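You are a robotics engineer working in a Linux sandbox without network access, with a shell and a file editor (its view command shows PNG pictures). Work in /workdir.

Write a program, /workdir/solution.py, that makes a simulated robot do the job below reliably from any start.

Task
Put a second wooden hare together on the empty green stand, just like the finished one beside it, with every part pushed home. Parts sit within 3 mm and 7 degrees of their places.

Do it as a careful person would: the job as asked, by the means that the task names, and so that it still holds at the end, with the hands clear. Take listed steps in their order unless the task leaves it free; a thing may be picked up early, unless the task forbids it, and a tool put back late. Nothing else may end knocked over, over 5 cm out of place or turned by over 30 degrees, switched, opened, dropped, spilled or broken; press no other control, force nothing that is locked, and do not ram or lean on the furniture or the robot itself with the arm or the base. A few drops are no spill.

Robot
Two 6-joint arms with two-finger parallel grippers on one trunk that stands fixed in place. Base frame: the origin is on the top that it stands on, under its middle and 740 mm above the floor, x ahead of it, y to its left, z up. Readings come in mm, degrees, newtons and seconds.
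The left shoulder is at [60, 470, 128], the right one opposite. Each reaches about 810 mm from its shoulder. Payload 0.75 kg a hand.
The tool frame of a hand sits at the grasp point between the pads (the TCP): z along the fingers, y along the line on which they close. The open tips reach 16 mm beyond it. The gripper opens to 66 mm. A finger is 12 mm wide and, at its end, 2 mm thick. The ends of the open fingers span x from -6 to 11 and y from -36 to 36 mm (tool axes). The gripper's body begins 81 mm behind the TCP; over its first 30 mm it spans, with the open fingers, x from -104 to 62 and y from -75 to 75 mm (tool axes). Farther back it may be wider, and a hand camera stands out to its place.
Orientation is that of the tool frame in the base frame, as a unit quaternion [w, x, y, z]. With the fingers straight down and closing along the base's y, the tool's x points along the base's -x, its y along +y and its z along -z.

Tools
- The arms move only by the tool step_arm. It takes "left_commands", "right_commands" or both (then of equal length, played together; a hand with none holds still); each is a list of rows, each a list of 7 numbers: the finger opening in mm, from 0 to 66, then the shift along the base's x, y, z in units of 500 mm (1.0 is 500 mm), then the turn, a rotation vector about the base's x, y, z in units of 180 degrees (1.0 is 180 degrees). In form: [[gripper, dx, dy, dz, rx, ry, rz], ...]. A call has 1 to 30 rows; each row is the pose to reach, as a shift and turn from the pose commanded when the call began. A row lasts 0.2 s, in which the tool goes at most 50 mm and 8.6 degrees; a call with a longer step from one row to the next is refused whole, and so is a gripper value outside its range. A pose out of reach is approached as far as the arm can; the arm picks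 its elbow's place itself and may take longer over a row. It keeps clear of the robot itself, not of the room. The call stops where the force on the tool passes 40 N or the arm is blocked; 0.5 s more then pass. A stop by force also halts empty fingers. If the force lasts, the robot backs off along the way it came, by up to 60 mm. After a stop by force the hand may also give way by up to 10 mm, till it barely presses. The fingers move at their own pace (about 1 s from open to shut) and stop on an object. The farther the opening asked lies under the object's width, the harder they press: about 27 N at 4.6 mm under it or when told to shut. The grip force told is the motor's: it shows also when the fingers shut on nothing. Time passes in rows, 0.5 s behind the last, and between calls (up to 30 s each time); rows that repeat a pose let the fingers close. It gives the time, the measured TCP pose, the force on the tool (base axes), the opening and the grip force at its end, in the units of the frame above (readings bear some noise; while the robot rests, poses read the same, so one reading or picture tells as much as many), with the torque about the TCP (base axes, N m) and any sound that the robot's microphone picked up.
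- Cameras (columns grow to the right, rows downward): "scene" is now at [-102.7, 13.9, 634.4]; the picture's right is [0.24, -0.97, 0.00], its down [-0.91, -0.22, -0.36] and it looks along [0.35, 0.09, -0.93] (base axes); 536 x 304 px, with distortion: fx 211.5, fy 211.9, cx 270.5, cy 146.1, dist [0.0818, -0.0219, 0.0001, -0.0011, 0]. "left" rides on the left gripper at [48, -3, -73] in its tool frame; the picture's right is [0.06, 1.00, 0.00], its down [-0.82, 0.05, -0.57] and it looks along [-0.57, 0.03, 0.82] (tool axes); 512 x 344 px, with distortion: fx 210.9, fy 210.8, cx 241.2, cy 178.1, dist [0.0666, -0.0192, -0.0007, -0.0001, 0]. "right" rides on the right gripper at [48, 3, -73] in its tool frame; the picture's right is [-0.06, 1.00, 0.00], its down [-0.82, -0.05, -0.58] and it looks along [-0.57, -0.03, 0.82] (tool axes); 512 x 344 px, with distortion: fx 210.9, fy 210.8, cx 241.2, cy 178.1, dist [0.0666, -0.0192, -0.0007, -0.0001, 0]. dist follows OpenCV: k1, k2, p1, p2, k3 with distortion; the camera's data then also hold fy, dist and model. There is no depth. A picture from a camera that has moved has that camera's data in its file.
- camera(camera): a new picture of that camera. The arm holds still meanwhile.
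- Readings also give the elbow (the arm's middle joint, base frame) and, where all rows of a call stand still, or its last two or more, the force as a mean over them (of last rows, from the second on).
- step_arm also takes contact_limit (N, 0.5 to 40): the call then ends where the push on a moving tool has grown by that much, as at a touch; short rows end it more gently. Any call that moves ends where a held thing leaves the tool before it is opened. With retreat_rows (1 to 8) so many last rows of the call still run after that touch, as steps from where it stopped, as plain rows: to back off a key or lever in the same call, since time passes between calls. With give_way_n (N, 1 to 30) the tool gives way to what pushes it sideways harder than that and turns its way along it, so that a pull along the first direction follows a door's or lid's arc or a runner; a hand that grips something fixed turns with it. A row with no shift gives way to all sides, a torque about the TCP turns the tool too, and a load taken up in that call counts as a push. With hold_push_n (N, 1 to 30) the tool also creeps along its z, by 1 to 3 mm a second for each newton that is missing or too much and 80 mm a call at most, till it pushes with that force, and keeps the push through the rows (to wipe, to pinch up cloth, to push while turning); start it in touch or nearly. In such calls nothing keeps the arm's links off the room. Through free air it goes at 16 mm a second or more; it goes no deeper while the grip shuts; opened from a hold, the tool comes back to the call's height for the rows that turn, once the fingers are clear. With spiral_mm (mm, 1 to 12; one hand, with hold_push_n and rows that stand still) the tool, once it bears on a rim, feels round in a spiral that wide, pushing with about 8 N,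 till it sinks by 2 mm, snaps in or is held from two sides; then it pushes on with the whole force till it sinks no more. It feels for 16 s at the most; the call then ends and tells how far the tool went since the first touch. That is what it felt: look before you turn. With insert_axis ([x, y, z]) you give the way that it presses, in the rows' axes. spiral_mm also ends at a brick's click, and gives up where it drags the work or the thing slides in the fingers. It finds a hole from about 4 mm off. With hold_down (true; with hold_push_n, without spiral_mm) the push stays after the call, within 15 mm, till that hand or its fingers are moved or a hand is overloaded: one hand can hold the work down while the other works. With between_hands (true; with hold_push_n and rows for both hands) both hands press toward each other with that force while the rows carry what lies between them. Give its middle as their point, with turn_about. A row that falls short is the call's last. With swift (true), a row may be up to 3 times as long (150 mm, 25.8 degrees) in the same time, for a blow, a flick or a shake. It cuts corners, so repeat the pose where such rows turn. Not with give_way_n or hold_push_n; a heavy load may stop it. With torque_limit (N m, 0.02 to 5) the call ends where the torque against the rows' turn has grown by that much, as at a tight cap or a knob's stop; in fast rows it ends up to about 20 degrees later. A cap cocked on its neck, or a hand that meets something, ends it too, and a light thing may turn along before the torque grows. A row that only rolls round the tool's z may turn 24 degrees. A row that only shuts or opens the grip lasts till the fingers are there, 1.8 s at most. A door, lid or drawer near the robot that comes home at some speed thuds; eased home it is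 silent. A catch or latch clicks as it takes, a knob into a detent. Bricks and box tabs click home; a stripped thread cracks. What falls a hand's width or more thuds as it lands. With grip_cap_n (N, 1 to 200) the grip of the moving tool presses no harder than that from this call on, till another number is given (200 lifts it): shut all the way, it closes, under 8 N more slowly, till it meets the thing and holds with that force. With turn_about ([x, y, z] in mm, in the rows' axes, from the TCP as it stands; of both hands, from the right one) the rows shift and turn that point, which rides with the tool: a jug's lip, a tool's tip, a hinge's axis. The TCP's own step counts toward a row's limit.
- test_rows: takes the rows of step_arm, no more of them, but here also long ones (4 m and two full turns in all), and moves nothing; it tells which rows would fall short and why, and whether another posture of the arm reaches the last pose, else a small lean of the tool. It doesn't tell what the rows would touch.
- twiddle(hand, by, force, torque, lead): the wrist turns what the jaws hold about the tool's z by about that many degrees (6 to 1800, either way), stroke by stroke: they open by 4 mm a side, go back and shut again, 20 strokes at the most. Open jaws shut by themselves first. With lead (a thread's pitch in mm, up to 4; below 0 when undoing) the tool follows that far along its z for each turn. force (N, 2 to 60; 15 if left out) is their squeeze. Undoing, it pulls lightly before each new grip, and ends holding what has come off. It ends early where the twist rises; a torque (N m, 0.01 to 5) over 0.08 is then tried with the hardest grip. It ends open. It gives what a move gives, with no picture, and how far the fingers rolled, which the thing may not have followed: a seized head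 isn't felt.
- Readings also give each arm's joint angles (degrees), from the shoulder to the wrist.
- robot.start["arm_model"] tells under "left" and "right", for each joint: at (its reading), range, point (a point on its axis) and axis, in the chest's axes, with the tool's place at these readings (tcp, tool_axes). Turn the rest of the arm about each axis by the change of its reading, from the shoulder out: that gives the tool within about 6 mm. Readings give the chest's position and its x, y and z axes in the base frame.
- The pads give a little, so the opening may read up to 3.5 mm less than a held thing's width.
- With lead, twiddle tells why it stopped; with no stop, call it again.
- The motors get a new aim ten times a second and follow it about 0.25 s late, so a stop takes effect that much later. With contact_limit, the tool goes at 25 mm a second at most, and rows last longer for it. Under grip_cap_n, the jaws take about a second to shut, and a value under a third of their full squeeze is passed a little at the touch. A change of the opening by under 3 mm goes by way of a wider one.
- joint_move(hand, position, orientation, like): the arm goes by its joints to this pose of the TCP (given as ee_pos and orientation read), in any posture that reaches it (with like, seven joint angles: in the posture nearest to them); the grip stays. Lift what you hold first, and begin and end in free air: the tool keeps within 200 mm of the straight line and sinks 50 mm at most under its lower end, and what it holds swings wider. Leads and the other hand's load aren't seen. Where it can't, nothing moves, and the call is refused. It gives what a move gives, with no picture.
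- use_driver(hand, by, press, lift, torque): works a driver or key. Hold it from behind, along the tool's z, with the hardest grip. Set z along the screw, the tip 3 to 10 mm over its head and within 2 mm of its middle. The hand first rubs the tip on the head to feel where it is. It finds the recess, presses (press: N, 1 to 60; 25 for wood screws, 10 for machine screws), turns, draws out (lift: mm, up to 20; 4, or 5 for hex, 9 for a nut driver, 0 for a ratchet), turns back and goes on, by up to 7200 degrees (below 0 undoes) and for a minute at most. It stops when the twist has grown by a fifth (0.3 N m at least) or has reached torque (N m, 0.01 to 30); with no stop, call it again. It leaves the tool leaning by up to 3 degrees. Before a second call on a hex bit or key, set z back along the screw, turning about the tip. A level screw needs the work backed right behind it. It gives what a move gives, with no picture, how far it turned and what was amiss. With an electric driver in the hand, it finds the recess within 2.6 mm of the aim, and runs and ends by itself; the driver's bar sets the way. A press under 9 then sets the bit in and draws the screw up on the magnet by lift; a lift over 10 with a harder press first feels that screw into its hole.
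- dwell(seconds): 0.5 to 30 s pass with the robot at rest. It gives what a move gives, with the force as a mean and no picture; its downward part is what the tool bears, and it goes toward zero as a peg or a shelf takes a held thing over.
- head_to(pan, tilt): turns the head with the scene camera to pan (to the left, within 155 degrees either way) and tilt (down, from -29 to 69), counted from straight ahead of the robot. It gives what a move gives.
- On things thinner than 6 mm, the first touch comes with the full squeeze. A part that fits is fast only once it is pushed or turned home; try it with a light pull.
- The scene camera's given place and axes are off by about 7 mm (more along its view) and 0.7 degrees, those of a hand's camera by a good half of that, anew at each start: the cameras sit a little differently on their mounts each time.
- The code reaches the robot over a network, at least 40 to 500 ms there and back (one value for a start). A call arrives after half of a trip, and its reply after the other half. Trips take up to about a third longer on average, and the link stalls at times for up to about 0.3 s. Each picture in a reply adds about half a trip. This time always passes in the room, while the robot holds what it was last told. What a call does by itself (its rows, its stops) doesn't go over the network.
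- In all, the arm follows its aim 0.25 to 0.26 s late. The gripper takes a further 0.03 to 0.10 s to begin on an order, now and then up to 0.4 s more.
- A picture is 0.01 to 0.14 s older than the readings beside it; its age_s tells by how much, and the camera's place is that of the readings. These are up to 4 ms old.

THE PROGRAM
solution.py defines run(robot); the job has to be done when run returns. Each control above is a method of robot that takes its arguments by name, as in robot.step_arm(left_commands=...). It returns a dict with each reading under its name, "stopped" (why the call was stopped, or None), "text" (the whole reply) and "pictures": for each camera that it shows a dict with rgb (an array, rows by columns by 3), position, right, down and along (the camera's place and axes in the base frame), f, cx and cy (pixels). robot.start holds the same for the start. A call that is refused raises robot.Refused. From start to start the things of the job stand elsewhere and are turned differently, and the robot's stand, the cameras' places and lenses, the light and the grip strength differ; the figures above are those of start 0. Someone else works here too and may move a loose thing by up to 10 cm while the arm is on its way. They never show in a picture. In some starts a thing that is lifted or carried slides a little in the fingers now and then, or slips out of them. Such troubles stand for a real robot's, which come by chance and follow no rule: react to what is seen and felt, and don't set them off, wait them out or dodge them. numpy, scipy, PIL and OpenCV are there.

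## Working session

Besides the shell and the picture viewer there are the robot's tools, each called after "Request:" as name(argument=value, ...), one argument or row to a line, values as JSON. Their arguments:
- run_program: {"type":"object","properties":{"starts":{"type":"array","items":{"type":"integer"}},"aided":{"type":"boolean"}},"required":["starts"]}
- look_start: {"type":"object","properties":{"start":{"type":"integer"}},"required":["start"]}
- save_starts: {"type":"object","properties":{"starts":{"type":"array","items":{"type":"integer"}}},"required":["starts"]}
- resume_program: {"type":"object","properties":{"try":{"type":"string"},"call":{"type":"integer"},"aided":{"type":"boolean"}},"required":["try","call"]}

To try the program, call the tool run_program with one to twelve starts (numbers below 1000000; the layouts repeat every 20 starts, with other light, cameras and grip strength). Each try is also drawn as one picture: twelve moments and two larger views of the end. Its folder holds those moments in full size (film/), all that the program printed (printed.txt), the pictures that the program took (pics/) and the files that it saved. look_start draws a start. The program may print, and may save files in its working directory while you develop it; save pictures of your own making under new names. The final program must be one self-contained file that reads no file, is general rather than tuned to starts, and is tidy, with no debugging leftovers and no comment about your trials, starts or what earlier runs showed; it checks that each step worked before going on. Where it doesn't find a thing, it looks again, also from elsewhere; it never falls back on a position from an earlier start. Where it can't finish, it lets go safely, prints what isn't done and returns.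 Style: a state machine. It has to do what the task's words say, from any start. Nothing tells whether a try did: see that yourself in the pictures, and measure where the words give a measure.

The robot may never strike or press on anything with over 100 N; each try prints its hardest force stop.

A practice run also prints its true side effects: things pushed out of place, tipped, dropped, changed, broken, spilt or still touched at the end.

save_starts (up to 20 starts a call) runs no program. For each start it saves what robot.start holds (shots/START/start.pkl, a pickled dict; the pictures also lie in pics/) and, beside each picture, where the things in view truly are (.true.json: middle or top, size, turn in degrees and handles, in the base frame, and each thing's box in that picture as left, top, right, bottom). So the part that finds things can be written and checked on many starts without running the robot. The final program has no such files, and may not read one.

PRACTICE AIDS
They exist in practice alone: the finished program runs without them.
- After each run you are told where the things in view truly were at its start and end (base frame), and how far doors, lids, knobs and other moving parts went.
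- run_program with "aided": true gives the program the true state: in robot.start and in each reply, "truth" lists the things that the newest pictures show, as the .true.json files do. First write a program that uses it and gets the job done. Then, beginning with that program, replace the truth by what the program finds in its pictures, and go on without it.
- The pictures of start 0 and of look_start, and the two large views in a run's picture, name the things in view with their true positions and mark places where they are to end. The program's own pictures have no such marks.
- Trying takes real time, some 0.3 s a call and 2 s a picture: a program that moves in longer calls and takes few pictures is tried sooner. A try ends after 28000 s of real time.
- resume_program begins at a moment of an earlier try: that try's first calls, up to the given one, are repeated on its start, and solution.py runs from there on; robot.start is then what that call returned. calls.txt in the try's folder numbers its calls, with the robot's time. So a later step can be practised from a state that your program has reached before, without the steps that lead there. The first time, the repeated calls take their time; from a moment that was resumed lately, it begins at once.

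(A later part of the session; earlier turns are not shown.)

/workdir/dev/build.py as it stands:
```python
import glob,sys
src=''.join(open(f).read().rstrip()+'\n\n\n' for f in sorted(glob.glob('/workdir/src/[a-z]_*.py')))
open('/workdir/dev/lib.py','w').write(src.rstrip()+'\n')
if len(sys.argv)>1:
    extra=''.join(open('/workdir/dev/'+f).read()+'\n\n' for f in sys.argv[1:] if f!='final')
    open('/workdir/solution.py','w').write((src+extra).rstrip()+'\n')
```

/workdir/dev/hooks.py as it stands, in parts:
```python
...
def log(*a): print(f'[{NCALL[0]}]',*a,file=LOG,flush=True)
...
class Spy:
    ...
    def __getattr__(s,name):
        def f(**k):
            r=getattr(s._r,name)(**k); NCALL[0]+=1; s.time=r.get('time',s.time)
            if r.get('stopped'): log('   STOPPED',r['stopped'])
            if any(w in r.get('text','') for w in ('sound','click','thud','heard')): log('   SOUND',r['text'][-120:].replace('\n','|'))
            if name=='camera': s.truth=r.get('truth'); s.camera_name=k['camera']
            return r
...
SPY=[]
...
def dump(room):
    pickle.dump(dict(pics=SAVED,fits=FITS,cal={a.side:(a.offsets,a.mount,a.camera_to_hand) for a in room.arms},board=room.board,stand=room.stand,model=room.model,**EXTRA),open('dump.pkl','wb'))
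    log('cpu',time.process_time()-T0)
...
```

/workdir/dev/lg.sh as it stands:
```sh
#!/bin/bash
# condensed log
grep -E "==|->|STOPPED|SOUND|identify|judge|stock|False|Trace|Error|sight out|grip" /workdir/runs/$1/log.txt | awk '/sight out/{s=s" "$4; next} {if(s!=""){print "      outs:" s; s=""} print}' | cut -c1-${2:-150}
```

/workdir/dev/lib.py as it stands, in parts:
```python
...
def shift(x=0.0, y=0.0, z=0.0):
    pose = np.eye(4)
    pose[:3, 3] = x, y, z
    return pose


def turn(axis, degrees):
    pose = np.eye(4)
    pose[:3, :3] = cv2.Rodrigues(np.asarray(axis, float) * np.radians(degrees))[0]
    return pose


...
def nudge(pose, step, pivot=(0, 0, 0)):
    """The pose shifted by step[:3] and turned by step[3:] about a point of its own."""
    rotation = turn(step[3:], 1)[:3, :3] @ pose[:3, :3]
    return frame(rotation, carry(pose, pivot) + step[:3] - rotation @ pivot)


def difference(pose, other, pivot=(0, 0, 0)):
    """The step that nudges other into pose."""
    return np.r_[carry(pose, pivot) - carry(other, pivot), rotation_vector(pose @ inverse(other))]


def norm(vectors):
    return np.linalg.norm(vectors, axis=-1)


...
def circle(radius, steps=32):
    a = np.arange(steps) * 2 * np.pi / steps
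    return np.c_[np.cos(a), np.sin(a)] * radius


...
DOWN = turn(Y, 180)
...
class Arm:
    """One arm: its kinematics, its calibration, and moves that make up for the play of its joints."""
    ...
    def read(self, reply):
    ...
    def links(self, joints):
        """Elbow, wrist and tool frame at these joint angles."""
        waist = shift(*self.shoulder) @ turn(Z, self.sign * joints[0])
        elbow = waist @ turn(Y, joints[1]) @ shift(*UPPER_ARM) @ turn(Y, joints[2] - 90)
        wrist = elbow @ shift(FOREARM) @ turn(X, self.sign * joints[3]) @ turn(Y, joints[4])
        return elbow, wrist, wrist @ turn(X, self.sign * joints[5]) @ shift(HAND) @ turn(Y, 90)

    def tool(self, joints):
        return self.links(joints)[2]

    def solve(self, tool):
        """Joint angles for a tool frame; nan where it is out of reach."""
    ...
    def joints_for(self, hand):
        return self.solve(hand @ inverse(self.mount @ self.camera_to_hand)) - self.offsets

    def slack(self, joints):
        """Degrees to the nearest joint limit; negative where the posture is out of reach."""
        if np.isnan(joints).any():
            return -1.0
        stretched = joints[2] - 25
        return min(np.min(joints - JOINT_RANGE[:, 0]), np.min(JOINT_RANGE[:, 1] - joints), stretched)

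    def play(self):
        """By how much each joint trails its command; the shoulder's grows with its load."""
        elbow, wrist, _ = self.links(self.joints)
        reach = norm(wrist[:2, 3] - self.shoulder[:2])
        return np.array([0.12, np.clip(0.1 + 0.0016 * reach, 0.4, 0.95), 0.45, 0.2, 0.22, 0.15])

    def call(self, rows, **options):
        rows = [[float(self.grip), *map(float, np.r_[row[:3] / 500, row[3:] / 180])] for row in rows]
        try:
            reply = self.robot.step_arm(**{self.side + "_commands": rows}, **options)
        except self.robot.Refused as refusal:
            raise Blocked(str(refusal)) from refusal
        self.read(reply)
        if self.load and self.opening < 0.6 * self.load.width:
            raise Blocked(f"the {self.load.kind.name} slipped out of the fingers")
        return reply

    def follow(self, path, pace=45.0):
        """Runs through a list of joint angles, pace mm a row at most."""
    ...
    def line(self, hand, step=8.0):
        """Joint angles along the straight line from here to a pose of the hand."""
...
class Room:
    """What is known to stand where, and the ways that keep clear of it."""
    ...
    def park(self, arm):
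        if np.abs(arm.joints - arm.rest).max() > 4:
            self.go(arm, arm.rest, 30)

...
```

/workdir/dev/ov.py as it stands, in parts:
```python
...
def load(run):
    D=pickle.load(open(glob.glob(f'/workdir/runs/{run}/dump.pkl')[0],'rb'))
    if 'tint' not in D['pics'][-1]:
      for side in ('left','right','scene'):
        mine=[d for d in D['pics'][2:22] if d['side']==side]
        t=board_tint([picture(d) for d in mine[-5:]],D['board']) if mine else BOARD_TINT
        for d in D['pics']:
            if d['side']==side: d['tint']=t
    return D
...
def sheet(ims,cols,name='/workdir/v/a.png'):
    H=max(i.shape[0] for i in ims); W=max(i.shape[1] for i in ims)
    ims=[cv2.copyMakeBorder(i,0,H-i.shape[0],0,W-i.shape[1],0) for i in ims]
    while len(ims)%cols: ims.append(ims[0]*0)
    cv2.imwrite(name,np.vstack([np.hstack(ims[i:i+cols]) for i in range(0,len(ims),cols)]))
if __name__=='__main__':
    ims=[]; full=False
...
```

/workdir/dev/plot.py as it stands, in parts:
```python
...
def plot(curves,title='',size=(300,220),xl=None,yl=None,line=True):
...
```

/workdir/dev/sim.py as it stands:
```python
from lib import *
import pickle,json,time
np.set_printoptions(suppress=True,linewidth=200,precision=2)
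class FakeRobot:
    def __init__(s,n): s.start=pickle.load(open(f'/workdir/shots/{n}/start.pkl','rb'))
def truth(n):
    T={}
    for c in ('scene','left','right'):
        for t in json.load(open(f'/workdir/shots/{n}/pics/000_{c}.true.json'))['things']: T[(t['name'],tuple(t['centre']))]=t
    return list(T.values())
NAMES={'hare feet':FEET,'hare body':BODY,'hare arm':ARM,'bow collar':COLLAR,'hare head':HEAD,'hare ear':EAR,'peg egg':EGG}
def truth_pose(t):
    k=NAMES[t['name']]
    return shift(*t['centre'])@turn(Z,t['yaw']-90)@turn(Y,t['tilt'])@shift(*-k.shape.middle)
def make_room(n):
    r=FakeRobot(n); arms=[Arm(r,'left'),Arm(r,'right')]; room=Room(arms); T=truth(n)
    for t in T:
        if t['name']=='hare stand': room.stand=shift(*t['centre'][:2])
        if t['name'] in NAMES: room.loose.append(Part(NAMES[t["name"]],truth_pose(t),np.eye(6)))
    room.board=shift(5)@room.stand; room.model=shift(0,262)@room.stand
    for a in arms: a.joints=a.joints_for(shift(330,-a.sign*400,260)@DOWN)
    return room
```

```bash
cd /workdir/dev; ./lg.sh 016_start14 130 | grep -v "carry t=\|stock pic.*lost \[\] missing \[\]\|== pick\|== check\|== choose\|-> (\|identify\|inspect" | sed -n '1,220p'
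```

```text
[0] == survey t=0 cpu=0 
[89]   -> feet [ 245.2 -173.7    5.9] h160.0 t0.2 right w 42 open 60 cost 0.0 0.0 z [ 0.  0. -1.]
[97]    grip 0.0 -> 41.2
[106] == line_up t=234 cpu=69 feet
      outs: 44.94 29.13 29.08 25.85 23.84 21.16
[118] == push_home t=246 cpu=71 feet
      outs: -0.09
[127]    grip 48.2 -> 48.4
[133]    judge feet 0 [-0.07  0.1   0.23 -0.04 -0.21 -0.08] 0.50/279 pic[50, 51] 0.1s
[136]   -> egg [217.9  90.8  18.2] h-0.7 t1.0 left w 26 open 44 cost 0.0 0.0 z [-0.49  0.01 -0.87]
[146]    grip 0.0 -> 24.4
[151] == line_up t=288 cpu=74 egg
      outs: 25.87 15.02 10.98 10.86 9.22 20.40 14.72 11.07 13.31 10.42 9.86 20.57 14.44 11.99 11.86 10.82 10.95 18.42 14.51 11.45 
[277] == recover t=392 cpu=86 egg
[281]   -> None [334.7 -12.5  10. ] h180.0 t0.0
[281] == set_down t=396 cpu=90 egg
[287] == let_go t=408 cpu=90 egg
[289]    grip 40.4 -> 40.3
[294]   -> egg [334.9 -13.5  10.9] h180.0 t0.7 right w 26 open 44 cost 0.0 0.0 z [ 0.48  0.14 -0.87]
[302]    grip 0.0 -> 24.1
[306] == line_up t=431 cpu=92 egg
      outs: 30.04 18.43 13.56 11.95 9.13 17.06 11.66 12.10 11.06 11.16 10.20 19.90 14.34 11.32 11.09 11.21 10.53 18.99 13.21 11.45
[387] == push_home t=499 cpu=101 egg
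      outs: -0.12
[393]    grip 40.1 -> 40.0
[399]    judge egg 0 [-0.32 -0.06 -0.31 -1.13 -0.09 -0.59] 0.37/319 pic[133, 134] 0.2s
[402]   -> body [ 152.1 -334.4    6.2] h-117.1 t0.3 right w 44 open 62 cost 0.2 0.0 z [ 0.  0. -1.]
[410]    grip 0.0 -> 43.8
[415] == line_up t=536 cpu=104 body
      outs: 26.41 19.63 19.55 16.53 14.83 16.69 16.39 30.58 19.24 17.69 16.75 12.12
[446] == push_home t=563 cpu=110 body
      outs: 1.05 0.87 -1.42
[461]    grip 59.5 -> 59.4
[467]    judge body 0 [-0.02  0.43  0.1  -0.17 -0.08  0.08] 0.38/376 pic[154, 155] 0.2s
[470]   -> arm [  63.9 -158.4   31.2] h124.6 t0.5 right w 17 open 35 cost 0.0 0.0 z [ 0.42  0.29 -0.86]
[478]    grip 0.0 -> 16.5
[483] == line_up t=608 cpu=114 arm
      outs: 29.37 20.03 15.78 12.72 13.00 12.50 8.59
[502] == push_home t=626 cpu=118 arm
      outs: -0.03
[507]    grip 32.5 -> 32.5
[513]    judge arm 1 [ 0.99  0.58  0.35 -0.63  0.83  2.  ] 0.75/39 pic[168, 169] 0.2s
[516]   -> arm [ 336.3 -141.9   31.1] h173.4 t0.3 right w 17 open 35 cost 1.2 0.0 z [ 0.03  0.26 -0.97]
[525]    grip 0.0 -> 16.5
[531] == line_up t=665 cpu=121 arm
[533] == recover t=671 cpu=122 arm
[540]   -> None [335.8  58.3  12.4] h0.0 t65.8
[540] == set_down t=677 cpu=126 arm
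[556] == let_go t=699 cpu=127 arm
[558]    grip 32.5 -> 31.9
[564]   -> arm [335.4  61.3  12.7] h-0.2 t66.9 left w 17 open 35 cost 0.2 0.5 z [ 0.01  0.37 -0.93]
[571]    grip 0.0 -> 16.5
[576] == line_up t=724 cpu=129 arm
      outs: 34.31 23.48 4.51 4.16 66.39
[589]    held False [0. 0. 0. 0. 0. 0.] 0.21/82 pic185 w16.5 0.3s
[589] == recover t=740 cpu=133 arm
[594]   -> None [342.8  -7.8  12.4] h120.0 t65.8
[594] == set_down t=745 cpu=133 arm
[597]    held False [0. 0. 0. 0. 0. 0.] 0.08/59 pic186 w16.5 0.2s
[601] == let_go t=759 cpu=135 arm
[603]    grip 32.5 -> 32.2
[605]    loose False [ 1.79  3.12  0.09 -0.43  0.06  1.38] 0.18/69 pic[187]
[613]   stock pic 188 lost [] missing ['arm']
[622]    STOPPED stopped in row 12 (left hand): the force on the tool passed its limit at 46 N (the readings are from after the st
[647]    STOPPED stopped in row 10 (left hand): the arm was blocked (upper arm on something outside); the commanded pose is now th
[681]   -> collar [ 246.5 -270.4    9.6] h86.4 t0.2 right w 30 open 48 cost 0.0 0.0 z [ 0.  0. -1.]
[690]    grip 0.0 -> 28.7
[697] == line_up t=949 cpu=159 collar
      outs: 31.33 18.79 19.02 19.04 20.54 20.80 18.08 29.84 24.18 20.68 20.52 20.13 32.84 21.68 21.74 15.90
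[744] == push_home t=991 cpu=165 collar
      outs: 0.22
[755]    grip 44.7 -> 44.7
[761]    judge collar 0 [0.15 0.24 0.47 0.46 0.02 0.63] 0.57/167 pic[235, 236] 0.3s
[764]   -> head [ 176.7 -241.6    5.8] h-168.0 t0.2 right w 46 open 64 cost 0.0 0.0 z [ 0.26  0.05 -0.97]
[773]    grip 0.0 -> 44.4
[778] == line_up t=1035 cpu=168 head
      outs: 25.39 13.34 13.25 13.30 8.39
[786] == push_home t=1044 cpu=171 head
      outs: 0.27
[794]    grip 60.4 -> 60.3
[800]    judge head 0 [-0.15 -0.18  0.26  0.1   0.17  0.25] 0.65/269 pic[247, 248] 0.3s
[803]   -> ear [157.6 129.8  18.3] h-0.8 t0.0 right w 6 open 24 cost 0.2 0.1 z [ 0.01  0.5  -0.87]
[809]    grip 0.0 -> 4.9
[814] == line_up t=1082 cpu=175 ear
      outs: 19.36 21.11 16.25 11.74 18.60 9.40 7.55
[831] == push_home t=1098 cpu=178 ear
      outs: -2.59
[837]    grip 20.9 -> 20.9
[843]    judge ear 0 [ 1.12  0.6  -0.19 -0.45  1.45  0.56] 0.08/85 pic[261, 262] 1.0s
[846]   stock pic 263 lost [] missing ['ear']
[860]   -> ear [155.7  77.6  18.1] h-0.8 t0.0 right w 6 open 24 cost 0.0 0.0 z [ 0.    0.26 -0.97]
[868]    grip 0.0 -> 4.9
[873] == line_up t=1174 cpu=189 ear
      outs: 34.16 25.66 25.49 25.09 24.67 21.46 22.56 20.59 20.81 20.64 20.06 17.53 16.86 15.81 13.69 23.67 25.37 10.53 21.95 13.4
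[960] == push_home t=1253 cpu=208 ear
      outs: -3.43
[965]    grip 20.9 -> 20.9
[971]    judge ear 1 [ 0.04  0.11  0.17  0.37 -0.17 -0.48] 0.72/88 pic[303, 304] 0.3s
[974]   stock pic 305 lost [] missing ['ear']
[1011]    STOPPED stopped in row 11 (left hand): the arm was blocked (upper arm on something outside); the commanded pose is now t
[1050]   -> ear [138.2 -17.8   9.3] h159.9 t89.8 right w 12.5 open 30.5 cost 9.0 1.6 z [ 0.15  0.47 -0.87]
[1060]    grip 0.0 -> 0.0
[1061]    grip 30.7 -> 31.0
[1061] == recover t=1482 cpu=242 ear
[1065]   stock pic 337 lost [] missing ['ear']
[1102]    STOPPED stopped in row 10 (left hand): the arm was blocked (upper arm on something outside); the commanded pose is now t
[1132]    STOPPED stopped in row 7 (left hand): the arm was blocked (forearm on something outside); the commanded pose is now the 
[1133]    STOPPED stopped in row 3 (left hand): the arm was blocked; the commanded pose is now the measured one
[1139]    STOPPED stopped in row 15 (left hand): the force on the tool passed its limit at 48 N (the readings are from after the s
[1149]   -> ear [145.4  -3.2   9.4] h161.0 t89.9 right w 12.5 open 30.5 cost 9.0 1.7 z [ 0.15  0.47 -0.87]
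[1159]    grip 0.0 -> 0.0
[1160]    grip 29.9 -> 29.9
[1160] == recover t=1708 cpu=273 ear
[1165]   stock pic 371 lost [] missing ['ear']
[1207]    STOPPED stopped in row 11 (left hand): the arm was blocked (upper arm on something outside); the commanded pose is now t
[1234]    STOPPED stopped in row 9 (left hand): the force on the tool passed its limit at 46 N (the readings are from after the st
[1235]    STOPPED stopped in row 3 (left hand): the force on the tool passed its limit at 46 N (the readings are from after the st
[1246]   -> ear [154.4  16.6   9.3] h153.9 t89.9 right w 12.5 open 30.5 cost 9.0 2.8 z [ 0.17  0.47 -0.87]
[1255]    grip 0.0 -> 0.0
[1256]    grip 29.9 -> 29.9
[1256] == recover t=1932 cpu=305 ear
[1260]   stock pic 403 lost [] missing ['ear']
[1273]    STOPPED stopped in row 9 (left hand): the arm was blocked; the commanded pose is now the measured one
[1280]    STOPPED stopped in row 9 (left hand): the arm was blocked; the commanded pose is now the measured one
[1304]    STOPPED stopped in row 10 (left hand): the arm was blocked (upper arm on something outside); the commanded pose is now t
[1347]   -> ear [159.2  30.8   9. ] h-31.1 t90.1 right w 12.5 open 30.5 cost 9.0 3.1 z [ 0.16  0.48 -0.86]
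[1357]    grip 0.0 -> 0.0
[1358]    grip 29.9 -> 29.9
[1358] == recover t=2163 cpu=340 ear
[1363]   stock pic 437 lost [] missing ['ear']
[1373]   -> ear [163.1  66.1  10.2] h111.5 t92.1 left w 16 open 34 cost 7.0 3.6 z [ 0.04  0.53 -0.85]
[1376]    loose False [ 0.04  0.5   0.03 -0.24 -0.19  0.17] 0.22/67 pic[442]
[1379]   stock pic 443 lost [] missing ['ear']
[1389]   -> ear [164.9  66.4   8. ] h-73.5 t87.1 right w 16 open 34 cost 7.0 0.5 z [ 0.08  0.45 -0.89]
[1391]    loose False [-2.37 -4.12  0.05  0.52 -0.13  0.21] 0.22/77 pic[448]
[1394]   stock pic 449 lost [] missing ['ear']
[1404]   -> ear [162.9  69.1   9.5] h-143.9 t89.6 left w 16 open 34 cost 7.0 6.4 z [ 0.03  0.49 -0.87]
[1407]    loose False [ 0.34 -0.89 -0.01 -0.03 -0.54 -0.21] 0.20/82 pic[454]
[1410]   stock pic 455 lost [] missing ['ear']
[1423]   stock pic 460 lost [('ear', array([163.,  62.,   9.]))] missing ['ear']
[1433]   -> ear [162.3  65.    8. ] h155.0 t87.3 right w 12.5 open 30.5 cost 9.0 6.7 z [ 0.16  0.45 -0.88]
[1435]    loose False [-0.45 -0.18 -0.19  0.2  -0.18  0.13] 0.21/95 pic[465]
[1438]   stock pic 466 lost [] missing ['ear']
[1448]   -> ear [163.1  66.3   9.6] h105.8 t91.1 right w 16 open 34 cost 7.0 6.8 z [ 0.04  0.51 -0.86]
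[1450]    loose False [ 0.08  1.17 -0.01 -0.01 -0.1  -0.36] 0.22/97 pic[471]
[1453]   stock pic 472 lost [] missing ['ear']
[1463]   -> ear [165.5  67.7   8.3] h-175.2 t89.3 left w 16 open 34 cost 7.0 10.7 z [ 0.02  0.49 -0.87]
[1466]    loose False [ 0.16 -0.55 -0.29  0.12  0.2  -0.07] 0.21/66 pic[477]
[1469]   stock pic 478 lost [] missing ['ear']
[1479]   -> ear [163.6  66.6   7.6] h-103.8 t87.3 left w 12.5 open 30.5 cost 9.0 11.3 z [ 0.04  0.46 -0.89]
[1488]    grip 0.0 -> 15.1
[1495]   -> None [165.  -27.7   9. ] h120.0 t90.0
[1495] == set_down t=2594 cpu=501 ear
[1504] == let_go t=2609 cpu=502 ear
[1506]    grip 31.1 -> 30.7
[1508] == review t=2613 cpu=502 
[1521]    judge ear 1 [-0.07  0.11  0.2   0.14 -0.17 -0.12] 0.62/319 pic[488, 489, 490, 491] 0.6s
[1521]    judge head 0 [ 0.06  0.04  0.09  0.19  0.09 -0.05] 0.53/405 pic[488, 489, 490, 491] 0.5s
[1521]    judge collar 0 [ 0.02 -0.03 -0.14  0.09  0.04  0.25] 0.54/118 pic[488, 489, 490, 491] 0.5s
[1521]    judge arm 1 [ 0.01  3.27 -0.59 -3.45  0.33 -1.87] 0.58/93 pic[488, 489, 490, 491] 0.5s
[1521]    judge body 0 [ 0.19  0.54  0.2   0.36  0.17 -0.38] 0.46/302 pic[488, 489, 490, 491] 0.5s
[1521]    judge egg 0 [ 0.46  0.06 -0.05  0.23 -0.21 -0.08] 0.33/365 pic[488, 489, 490, 491] 1.8s
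[1521]    judge feet 0 [ 0.26  0.09  0.32 -0.02  0.05 -0.2 ] 0.50/210 pic[488, 489, 490, 491] 0.5s
[1521] == press t=2646 cpu=509 ear
[1525]    grip 0.0 -> 0.0
[1540]    judge arm 1 [-0.57  0.02  0.47  0.12 -0.92  2.06] 0.52/60 pic[493, 494] 0.3s
[1540] == review t=2691 cpu=513 
[1551]    judge arm 1 [-0.03 -0.22  0.57  0.59  0.21  0.91] 0.53/72 pic[495, 496, 497, 498] 0.4s
[1551]    judge ear 1 [-0.31  0.04  0.17  0.07 -0.04 -0.1 ] 0.64/319 pic[495, 496, 497, 498] 0.6s
[1551]    judge head 0 [0.12 0.04 0.08 0.24 0.08 0.26] 0.54/406 pic[495, 496, 497, 498] 0.5s
[1551]    judge collar 0 [ 0.05 -0.06  0.01 -0.05  0.38  0.84] 0.52/119 pic[495, 496, 497, 498] 0.5s
[1551]    judge body 0 [ 0.19  0.45 -0.12  0.29 -0.06  0.25] 0.44/307 pic[495, 496, 497, 498] 0.5s
[1551]    judge egg 0 [-0.12  0.35 -0.11  0.86  0.55  0.76] 0.35/369 pic[495, 496, 497, 498] 0.5s
[1551]    judge feet 0 [ 0.27  0.19  0.08  0.02 -0.36 -0.42] 0.45/216 pic[495, 496, 497, 498] 0.5s
[1551] == finish t=2714 cpu=518 
```

```bash
cd /workdir/dev; export OMP_NUM_THREADS=1
python - <<'E'
s=open('hooks.py').read()
s=s.replace("            r=getattr(s._r,name)(**k); NCALL[0]+=1;","            if NCALL[0]>CAP[0]: raise SystemError('call cap')\n            r=getattr(s._r,name)(**k); NCALL[0]+=1\n            if name=='step_arm': MOVES.append((NCALL[0],k,{a:b for a,b in r.items() if a not in('text','pictures','truth')}))\n           ")
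s=s.replace("SPY=[]","SPY=[]; MOVES=[]; CAP=[900]").replace("dict(pics=SAVED,","dict(pics=SAVED,moves=MOVES,start={a:b for a,b in SPY[0].start.items() if a!='pictures'},")
open('hooks.py','w').write(s)
E
sed -n 8,18p hooks.py
cat > x4.py <<'E'
def run(robot):
    spy=Spy(robot); SPY.append(spy); room=Room([Arm(spy,'left'),Arm(spy,'right')]); rng=np.random.default_rng(1)
    try:
      for a in room.arms: room.park(a)
      for a in room.arms:
        for (x,y,z,az,lean) in ((230,20,215,90,-15),(330,-60,215,0,0),(150,-200,215,30,-30),(380,-300,215,60,30)):
            hand=shift(x,y*a.sign,z+(40 if a.sign<0 else 0))@turn(Z,az*a.sign)@turn(Y,lean)@DOWN
            j=a.joints_for(hand)
            if a.slack(j)<3: continue
            a.follow([j]); cmd=a.joints+a.lag; base=cmd.copy()
            for k in range(22):
                step=rng.choice([0,.1,.2,.4,.7,1.2],6)*np.where(rng.random(6)<.5-.25*(cmd-base),1,-1)
                d=difference(a.tool(cmd+step),a.tool(cmd)); cmd=cmd+step
                a.call([d] if k%2 else [d/3,d*2/3,d])
        room.park(a)
    except Exception: log(traceback.format_exc()); print('EXC',traceback.format_exc()[-300:])
    dump(room)
E
python build.py hooks.py x4.py
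```

```text
    def __init__(s,robot): s._r=robot; s.start=robot.start; s.Refused=robot.Refused; s.truth=None; s.camera_name='start'; s.time=0
    def __getattr__(s,name):
        def f(**k):
            if NCALL[0]>CAP[0]: raise SystemError('call cap')
            r=getattr(s._r,name)(**k); NCALL[0]+=1
            if name=='step_arm': MOVES.append((NCALL[0],k,{a:b for a,b in r.items() if a not in('text','pictures','truth')}))
            s.time=r.get('time',s.time)
            if r.get('stopped'): log('   STOPPED',r['stopped'])
            if any(w in r.get('text','') for w in ('sound','click','thud','heard')): log('   SOUND',r['text'][-120:].replace('\n','|'))
            if name=='camera': s.truth=r.get('truth'); s.camera_name=k['camera']
            return r
```

Request:
run_program(
  starts=[7,9,14,15],
  aided=true,
)

```text
start 7: the program ran to its end; ended at 152 s after 142 calls; force stops 0; side effects: none; picture: runs/017_start7/film.png
truly, at the start (base frame, mm): hare feet middle [383.0, -24.0, 5.0], turned 52.0 degrees; hare body middle [73.0, -244.0, 42.0], turned 46.0 degrees; hare arm middle [170.0, -179.0, 26.0], turned 76.0 degrees; hare arm middle [213.0, -114.0, 26.0], turned 95.0 degrees; bow collar middle [262.0, -306.0, 10.0], turned 9.0 degrees; hare head middle [290.0, -146.0, 23.0], turned 106.0 degrees; hare ear middle [200.0, 128.0, 39.0], turned 90.0 degrees; hare ear middle [200.0, 180.0, 39.0], turned 90.0 degrees; peg egg middle [82.0, -16.0, 22.0], turned 156.0 degrees; hare stand middle [240.0, 20.0, 27.0], turned 90.0 degrees; project board middle [245.0, 20.0, 10.0], turned 90.0 degrees; finished wooden hare middle [240.0, 282.0, 98.0], turned 90.0 degrees; egg-shaped soap middle [130.0, -640.0, 9.0],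 turned 10.0 degrees
truly, at the end (base frame, mm): hare feet middle [383.0, -24.0, 5.0], turned 52.0 degrees; hare body middle [73.0, -244.0, 42.0], turned 46.0 degrees; hare arm middle [170.0, -179.0, 26.0], turned 76.0 degrees; hare arm middle [213.0, -114.0, 26.0], turned 95.0 degrees; bow collar middle [262.0, -306.0, 10.0], turned 9.0 degrees; hare head middle [290.0, -146.0, 23.0], turned 106.0 degrees; hare ear middle [200.0, 128.0, 39.0], turned 90.0 degrees; hare ear middle [200.0, 180.0, 39.0], turned 90.0 degrees; peg egg middle [82.0, -16.0, 22.0], turned 156.0 degrees; finished wooden hare middle [240.0, 282.0, 98.0], turned 90.0 degrees; egg-shaped soap middle [130.0, -640.0, 9.0], turned 10.0 degrees

start 9: the program ran to its end; ended at 164 s after 142 calls; force stops 0; side effects: none; picture: runs/017_start9/film.png
truly, at the start (base frame, mm): hare feet middle [212.0, -126.0, 11.0], turned 99.0 degrees; hare body middle [390.0, -5.0, 42.0], turned -81.0 degrees; hare arm middle [313.0, -267.0, 26.0], turned 131.0 degrees; hare arm middle [260.0, 114.0, 26.0], turned 49.0 degrees; bow collar middle [331.0, 58.0, 10.0], turned 167.0 degrees; hare head middle [139.0, -205.0, 20.0], turned 48.0 degrees; hare ear middle [200.0, 128.0, 39.0], turned 90.0 degrees; hare ear middle [200.0, 180.0, 39.0], turned 90.0 degrees; peg egg middle [100.0, 116.0, 22.0], turned -105.0 degrees; hare stand middle [240.0, 20.0, 27.0], turned 90.0 degrees; project board middle [245.0, 20.0, 10.0], turned 90.0 degrees; finished wooden hare middle [240.0, 282.0, 98.0], turned 90.0 degrees
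truly, at the end (base frame, mm): hare feet middle [212.0, -126.0, 11.0], turned 99.0 degrees; hare body middle [390.0, -5.0, 42.0], turned -81.0 degrees; hare arm middle [313.0, -267.0, 26.0], turned 131.0 degrees; hare arm middle [260.0, 114.0, 26.0], turned 49.0 degrees; bow collar middle [331.0, 58.0, 10.0], turned 167.0 degrees; hare head middle [139.0, -205.0, 20.0], turned 48.0 degrees; hare ear middle [200.0, 128.0, 39.0], turned 90.0 degrees; hare ear middle [200.0, 180.0, 39.0], turned 90.0 degrees; peg egg middle [100.0, 116.0, 22.0], turned -105.0 degrees; finished wooden hare middle [240.0, 282.0, 98.0], turned 90.0 degrees; egg-shaped soap middle [130.0, -640.0, 9.0], turned 10.0 degrees

start 14: the program ran to its end; ended at 167 s after 142 calls; force stops 0; side effects: none; picture: runs/017_start14/film.png
truly, at the start (base frame, mm): hare feet middle [228.0, -166.0, 11.0], turned -109.0 degrees; hare body middle [154.0, -331.0, 48.0], turned -26.0 degrees; hare arm middle [61.0, -157.0, 20.0], turned -143.0 degrees; hare arm middle [333.0, -137.0, 20.0], turned -96.0 degrees; bow collar middle [245.0, -265.0, 10.0], turned 177.0 degrees; hare head middle [175.0, -240.0, 23.0], turned -77.0 degrees; hare ear middle [150.0, 78.0, 39.0], turned 90.0 degrees; hare ear middle [150.0, 130.0, 39.0], turned 90.0 degrees; peg egg middle [211.0, 92.0, 28.0], turned -6.0 degrees; hare stand middle [190.0, -30.0, 27.0], turned 90.0 degrees; project board middle [195.0, -30.0, 10.0], turned 90.0 degrees; finished wooden hare middle [190.0, 232.0, 98.0], turned 90.0 degrees
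truly, at the end (base frame, mm): hare feet middle [228.0, -166.0, 11.0], turned -109.0 degrees; hare body middle [154.0, -331.0, 48.0], turned -26.0 degrees; hare arm middle [61.0, -157.0, 20.0], turned -143.0 degrees; hare arm middle [333.0, -137.0, 20.0], turned -96.0 degrees; bow collar middle [245.0, -265.0, 10.0], turned 177.0 degrees; hare head middle [175.0, -240.0, 23.0], turned -77.0 degrees; hare ear middle [150.0, 78.0, 39.0], turned 90.0 degrees; hare ear middle [150.0, 130.0, 39.0], turned 90.0 degrees; peg egg middle [211.0, 92.0, 28.0], turned -6.0 degrees; finished wooden hare middle [190.0, 232.0, 98.0], turned 90.0 degrees

start 15: the program ran to its end; ended at 164 s after 142 calls; force stops 0; side effects: none; picture: runs/017_start15/film.png
truly, at the start (base frame, mm): hare feet middle [382.0, 285.0, 5.0], turned 122.0 degrees; hare body middle [301.0, -221.0, 48.0], turned -151.0 degrees; hare arm middle [329.0, -155.0, 26.0], turned -39.0 degrees; hare arm middle [164.0, 312.0, 26.0], turned 114.0 degrees; bow collar middle [191.0, -253.0, 10.0], turned 1.0 degrees; hare head middle [268.0, -62.0, 23.0], turned -168.0 degrees; hare ear middle [200.0, 178.0, 39.0], turned 90.0 degrees; hare ear middle [200.0, 230.0, 39.0], turned 90.0 degrees; peg egg middle [83.0, 128.0, 22.0], turned 95.0 degrees; finished wooden hare middle [240.0, 332.0, 98.0], turned 90.0 degrees; hare stand middle [240.0, 70.0, 27.0], turned 90.0 degrees; project board middle [245.0, 70.0, 10.0], turned 90.0 degrees
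truly, at the end (base frame, mm): hare feet middle [382.0, 285.0, 5.0], turned 122.0 degrees; hare body middle [301.0, -221.0, 48.0], turned -151.0 degrees; hare arm middle [329.0, -155.0, 26.0], turned -39.0 degrees; hare arm middle [164.0, 312.0, 26.0], turned 114.0 degrees; bow collar middle [191.0, -253.0, 10.0], turned 1.0 degrees; hare head middle [268.0, -62.0, 23.0], turned -168.0 degrees; hare ear middle [200.0, 178.0, 39.0], turned 90.0 degrees; hare ear middle [200.0, 230.0, 39.0], turned 90.0 degrees; peg egg middle [83.0, 128.0, 22.0], turned 95.0 degrees; finished wooden hare middle [240.0, 332.0, 98.0], turned 90.0 degrees; egg-shaped soap middle [130.0, -590.0, 9.0], turned 10.0 degrees
```

```bash
cd /workdir/dev; export OMP_NUM_THREADS=1; cat plot.py; cat > jm1.py <<'E'
from ov import *
from sim import FakeRobot
def series(run):
    D=pickle.load(open(f'/workdir/runs/{run}/dump.pkl','rb')); r=FakeRobot(int(run.split('start')[1])%20); r.start.update(D['start']); out={}
    for side in ('left','right'):
        a=Arm(r,side); cmd=a.tool(a.joints); rows=[(0,a.joints,a.joints,0,0,np.zeros(3),66)]
        for n,k,rep in D['moves']:
            c=k.get(side+'_commands')
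            if c is None: continue
            a.read(rep); d=np.r_[np.array(c[-1][1:4])*500,np.array(c[-1][4:])*180]; cmd=nudge(cmd,d)
            if rep['stopped']: cmd=a.tool(a.joints)
            rows.append((n,a.solve(cmd),a.joints,len(c),norm(d[:3]),a.force,a.opening))
        out[side]=(a,*[np.array(x) for x in zip(*rows)])
    return out
if __name__=='__main__':
  ims=[]
  for s in (7,15):
    S=series(f'017_start{s}')
    for side in S:
        a,n,C,Q,R,L,F,W=S[side]; res=C-Q; dq=np.diff(Q,axis=0,prepend=Q[:1]); big=L>40; seg=np.cumsum(big)
        for j in range(6):
            im=np.full((250,330,3),255,np.uint8); cv2.line(im,(0,125),(330,125),(200,200,200)); cv2.line(im,(165,0),(165,250),(200,200,200))
            for g in (-1,-.5,.5,1): cv2.line(im,(0,int(125-g*80)),(330,int(125-g*80)),(235,235,235))
            for i in range(1,len(Q)):
                col=[(0,0,0),(255,0,0),(0,160,0),(0,0,255),(200,0,200),(0,150,200)][seg[i]%6]
                cv2.circle(im,(int(165+np.clip(dq[i,j],-1.3,1.3)*120),int(125-res[i,j]*80)),5 if big[i] else 2,col,1 if big[i] or R[i]==1 else -1)
            cv2.putText(im,f'{s} {side} q{j+1}',(3,14),0,.45,(0,0,0),1); ims.append(im)
  sheet(ims,6)
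E
python jm1.py
```

```text
import numpy as np,cv2
COL=[(0,0,220),(0,150,0),(220,0,0),(0,160,220),(200,0,200),(150,150,0),(0,0,0),(120,120,255)]
def plot(curves,title='',size=(300,220),xl=None,yl=None,line=True):
    W,H=size; im=np.full((H,W,3),255,np.uint8); X=np.concatenate([c[0] for c in curves]); Y=np.concatenate([c[1] for c in curves])
    x0,x1=xl or (X.min(),X.max()); y0,y1=yl or (Y.min(),Y.max())
    f=lambda x,y:(int(30+(x-x0)/(x1-x0+1e-9)*(W-40)),int(H-18-(y-y0)/(y1-y0+1e-9)*(H-36)))
    for y in np.linspace(y0,y1,5): cv2.line(im,f(x0,y),f(x1,y),(220,220,220)); cv2.putText(im,f'{y:.2g}',(0,f(x0,y)[1]+3),0,.33,(0,0,0))
    for x in np.linspace(x0,x1,5): cv2.line(im,f(x,y0),f(x,y1),(220,220,220)); cv2.putText(im,f'{x:.3g}',(f(x,y0)[0]-10,H-4),0,.33,(0,0,0))
    for k,(x,y) in enumerate(curves):
        P=[f(a,b) for a,b in zip(x,y)]
        for p in P: cv2.circle(im,p,2 if line else 1,COL[k%8],-1)
        if line: cv2.polylines(im,[np.array(P)],False,COL[k%8],1,cv2.LINE_AA)
    cv2.putText(im,title,(35,12),0,.45,(0,0,0)); return im
```

View /workdir/v/a.png

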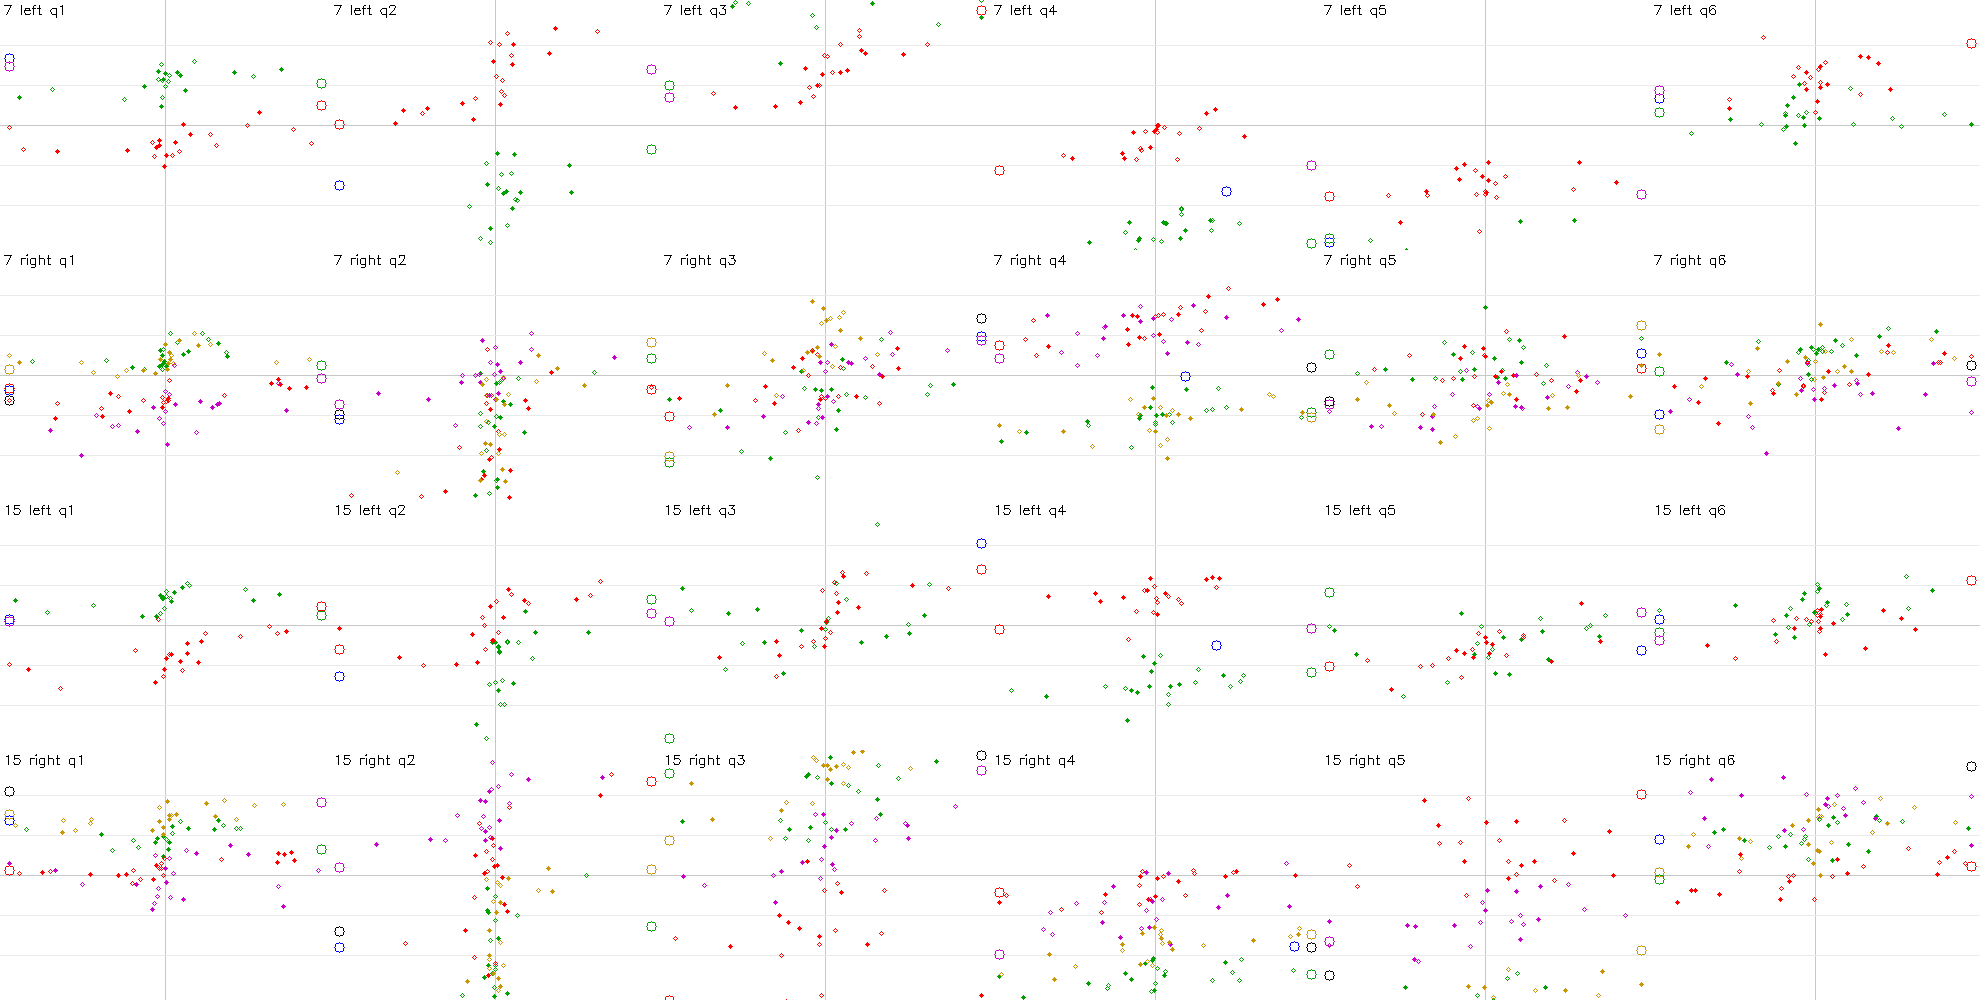

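```bash
cd /workdir/dev; export OMP_NUM_THREADS=1; cat > jm2.py <<'E'
from jm1 import *
from plot import plot
ims=[]
for s in (7,9,14,15):
    S=series(f'017_start{s}')
    for side in S:
        a,n,C,Q,R,L,F,W=S[side]; seg=np.cumsum(L>40)
        for g in np.unique(seg):
            I=np.where(seg==g)[0]
            if len(I)<15: continue
            P=[];E=[];Cc=[];S0=[]
            for j in range(6):
                c,q=C[I,j],Q[I,j]; best=(9,0,0)
                for p in np.arange(0.02,1.3,.02):
                    for o in np.mean(c-q)+np.arange(-1,1,.02):
                        e=np.sqrt(np.mean((np.clip(q[:-1],c[1:]-o-p,c[1:]-o+p)-q[1:])**2))
                        if e<best[0]: best=(e,p,o)
                E.append(best[0]);P.append(best[1]);Cc.append(best[2]); S0.append((c[0]-q[0]-best[2])/best[1]*np.sign(Q[I[0],j]-Q[I[0]-1,j]))
            a.joints=Q[I[0]]; w=a.links(a.joints)[1]
            print(s,side[0],f'reach {norm(w[:2,3]-a.shoulder[:2]):.0f} model {a.play()[1]:.2f} p',np.array(P),'rms',np.array(E),'s0',np.round(S0,1))
            if s==15:
                for j in (0,1,2,4): ims.append(plot([(np.arange(len(I)),C[I,j]-Cc[j]),(np.arange(len(I)),Q[I,j])],f'{side} q{j+1}',(480,200)))
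sheet(ims,4)
E
python jm2.py
```

```text
7 l reach 473 model 0.86 p [0.16 0.72 0.18 0.14 0.16 0.08] rms [0.07 0.14 0.41 0.11 0.31 0.15] s0 [-0.1  1.3  6.8 -0.9 -2.3 -0.7]
7 l reach 215 model 0.44 p [0.12 0.46 0.36 0.18 0.2  0.24] rms [0.12 0.09 0.1  0.09 0.15 0.15] s0 [3.7 1.3 2.1 2.2 0.3 2.3]
7 r reach 471 model 0.85 p [0.12 0.74 0.4  0.2  0.14 0.16] rms [0.07 0.08 0.24 0.12 0.2  0.12] s0 [-1.1  1.3  1.7  0.4 -0.6  1.2]
7 r reach 498 model 0.90 p [0.12 0.8  0.28 0.2  0.12 0.2 ] rms [0.08 0.14 0.18 0.13 0.23 0.15] s0 [-0.8  0.7  1.6  1.4  0.4  0.6]
7 r reach 210 model 0.44 p [0.24 0.32 0.4  0.12 0.2  0.12] rms [0.15 0.13 0.12 0.18 0.15 0.26] s0 [1.9 1.2 1.5 2.7 0.  1.7]
7 r reach 461 model 0.84 p [0.12 0.64 0.44 0.2  0.16 0.16] rms [0.09 0.09 0.19 0.12 0.18 0.18] s0 [1.2 1.6 3.2 0.3 6.1 5.1]
9 l reach 474 model 0.86 p [0.1  0.52 0.22 0.12 0.18 0.3 ] rms [0.08 0.14 0.38 0.16 0.25 0.17] s0 [-3.5  1.3  1.4  0.8  1.8  1.8]
9 l reach 217 model 0.45 p [0.14 0.4  0.3  0.2  0.22 0.16] rms [0.16 0.09 0.12 0.11 0.14 0.26] s0 [1.8 2.2 2.8 2.9 0.2 1.4]
9 r reach 471 model 0.85 p [0.2  0.72 0.26 0.18 0.3  0.06] rms [0.09 0.09 0.23 0.14 0.26 0.08] s0 [-0.8  1.1  1.8  0.2  0.3  1.3]
9 r reach 495 model 0.89 p [0.16 0.84 0.26 0.2  0.02 0.22] rms [0.07 0.13 0.25 0.11 0.18 0.15] s0 [ 2.   1.4  4.3 -0.3 30.  -1.1]
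9 r reach 207 model 0.43 p [0.22 0.34 0.42 0.18 0.28 0.16] rms [0.17 0.13 0.11 0.19 0.14 0.25] s0 [1.7 2.3 2.  1.  1.  1.3]
9 r reach 461 model 0.84 p [0.16 0.62 0.46 0.14 0.2  0.12] rms [0.06 0.1  0.14 0.09 0.13 0.14] s0 [-1.2  1.5  1.6 -0.7  2.   3.8]
14 l reach 471 model 0.85 p [0.18 0.9  0.2  0.16 0.14 0.18] rms [0.1  0.12 0.3  0.13 0.28 0.14] s0 [-2.7  1.2  1.5  1.   1.9  1.3]
14 l reach 211 model 0.44 p [0.12 0.4  0.36 0.16 0.26 0.02] rms [0.15 0.11 0.12 0.13 0.15 0.15] s0 [ 1.6  0.6  1.2  1.4 -0.   7.8]
14 r reach 470 model 0.85 p [0.14 0.6  0.22 0.18 0.16 0.08] rms [0.1  0.06 0.24 0.17 0.26 0.14] s0 [-1.8  0.8 -3.2  1.1  6.6  4.4]
14 r reach 497 model 0.89 p [0.16 1.02 0.14 0.16 0.1  0.16] rms [0.12 0.13 0.43 0.11 0.38 0.13] s0 [ 0.1  0.5 -0.7  2.   0.6  2.2]
14 r reach 209 model 0.43 p [0.14 0.32 0.44 0.24 0.22 0.14] rms [0.18 0.15 0.14 0.17 0.16 0.27] s0 [7.1 2.2 3.2 2.9 2.  7.9]
14 r reach 462 model 0.84 p [0.18 0.78 0.3  0.18 0.24 0.18] rms [0.08 0.11 0.17 0.13 0.15 0.12] s0 [0.6 1.1 1.8 2.1 1.9 1.3]
15 l reach 472 model 0.85 p [0.12 0.6  0.2  0.14 0.18 0.16] rms [0.06 0.11 0.35 0.13 0.21 0.14] s0 [-1.6  1.8  7.5  1.1 -3.7  1.9]
15 l reach 213 model 0.44 p [0.28 0.38 0.48 0.18 0.18 0.16] rms [0.12 0.11 0.11 0.13 0.15 0.13] s0 [2.2 0.8 1.3 2.4 1.2 4.1]
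15 r reach 473 model 0.86 p [0.12 0.9  0.36 0.1  0.1  0.1 ] rms [0.07 0.08 0.18 0.09 0.15 0.13] s0 [-1.6  0.3 -1.   0.4  6.5  5.7]
15 r reach 497 model 0.90 p [0.12 1.1  0.52 0.16 0.26 0.14] rms [0.05 0.12 0.39 0.09 0.3  0.14] s0 [0.4 1.  1.3 0.3 3.2 0.6]
15 r reach 209 model 0.44 p [0.16 0.4  0.36 0.24 0.2  0.08] rms [0.19 0.1  0.12 0.18 0.18 0.27] s0 [ 5.9  2.   2.9  2.6  1.2 13.4]
15 r reach 462 model 0.84 p [0.12 0.78 0.38 0.16 0.26 0.24] rms [0.07 0.08 0.15 0.1  0.13 0.14] s0 [-0.3  1.2  2.   1.1  2.6  2. ]
```

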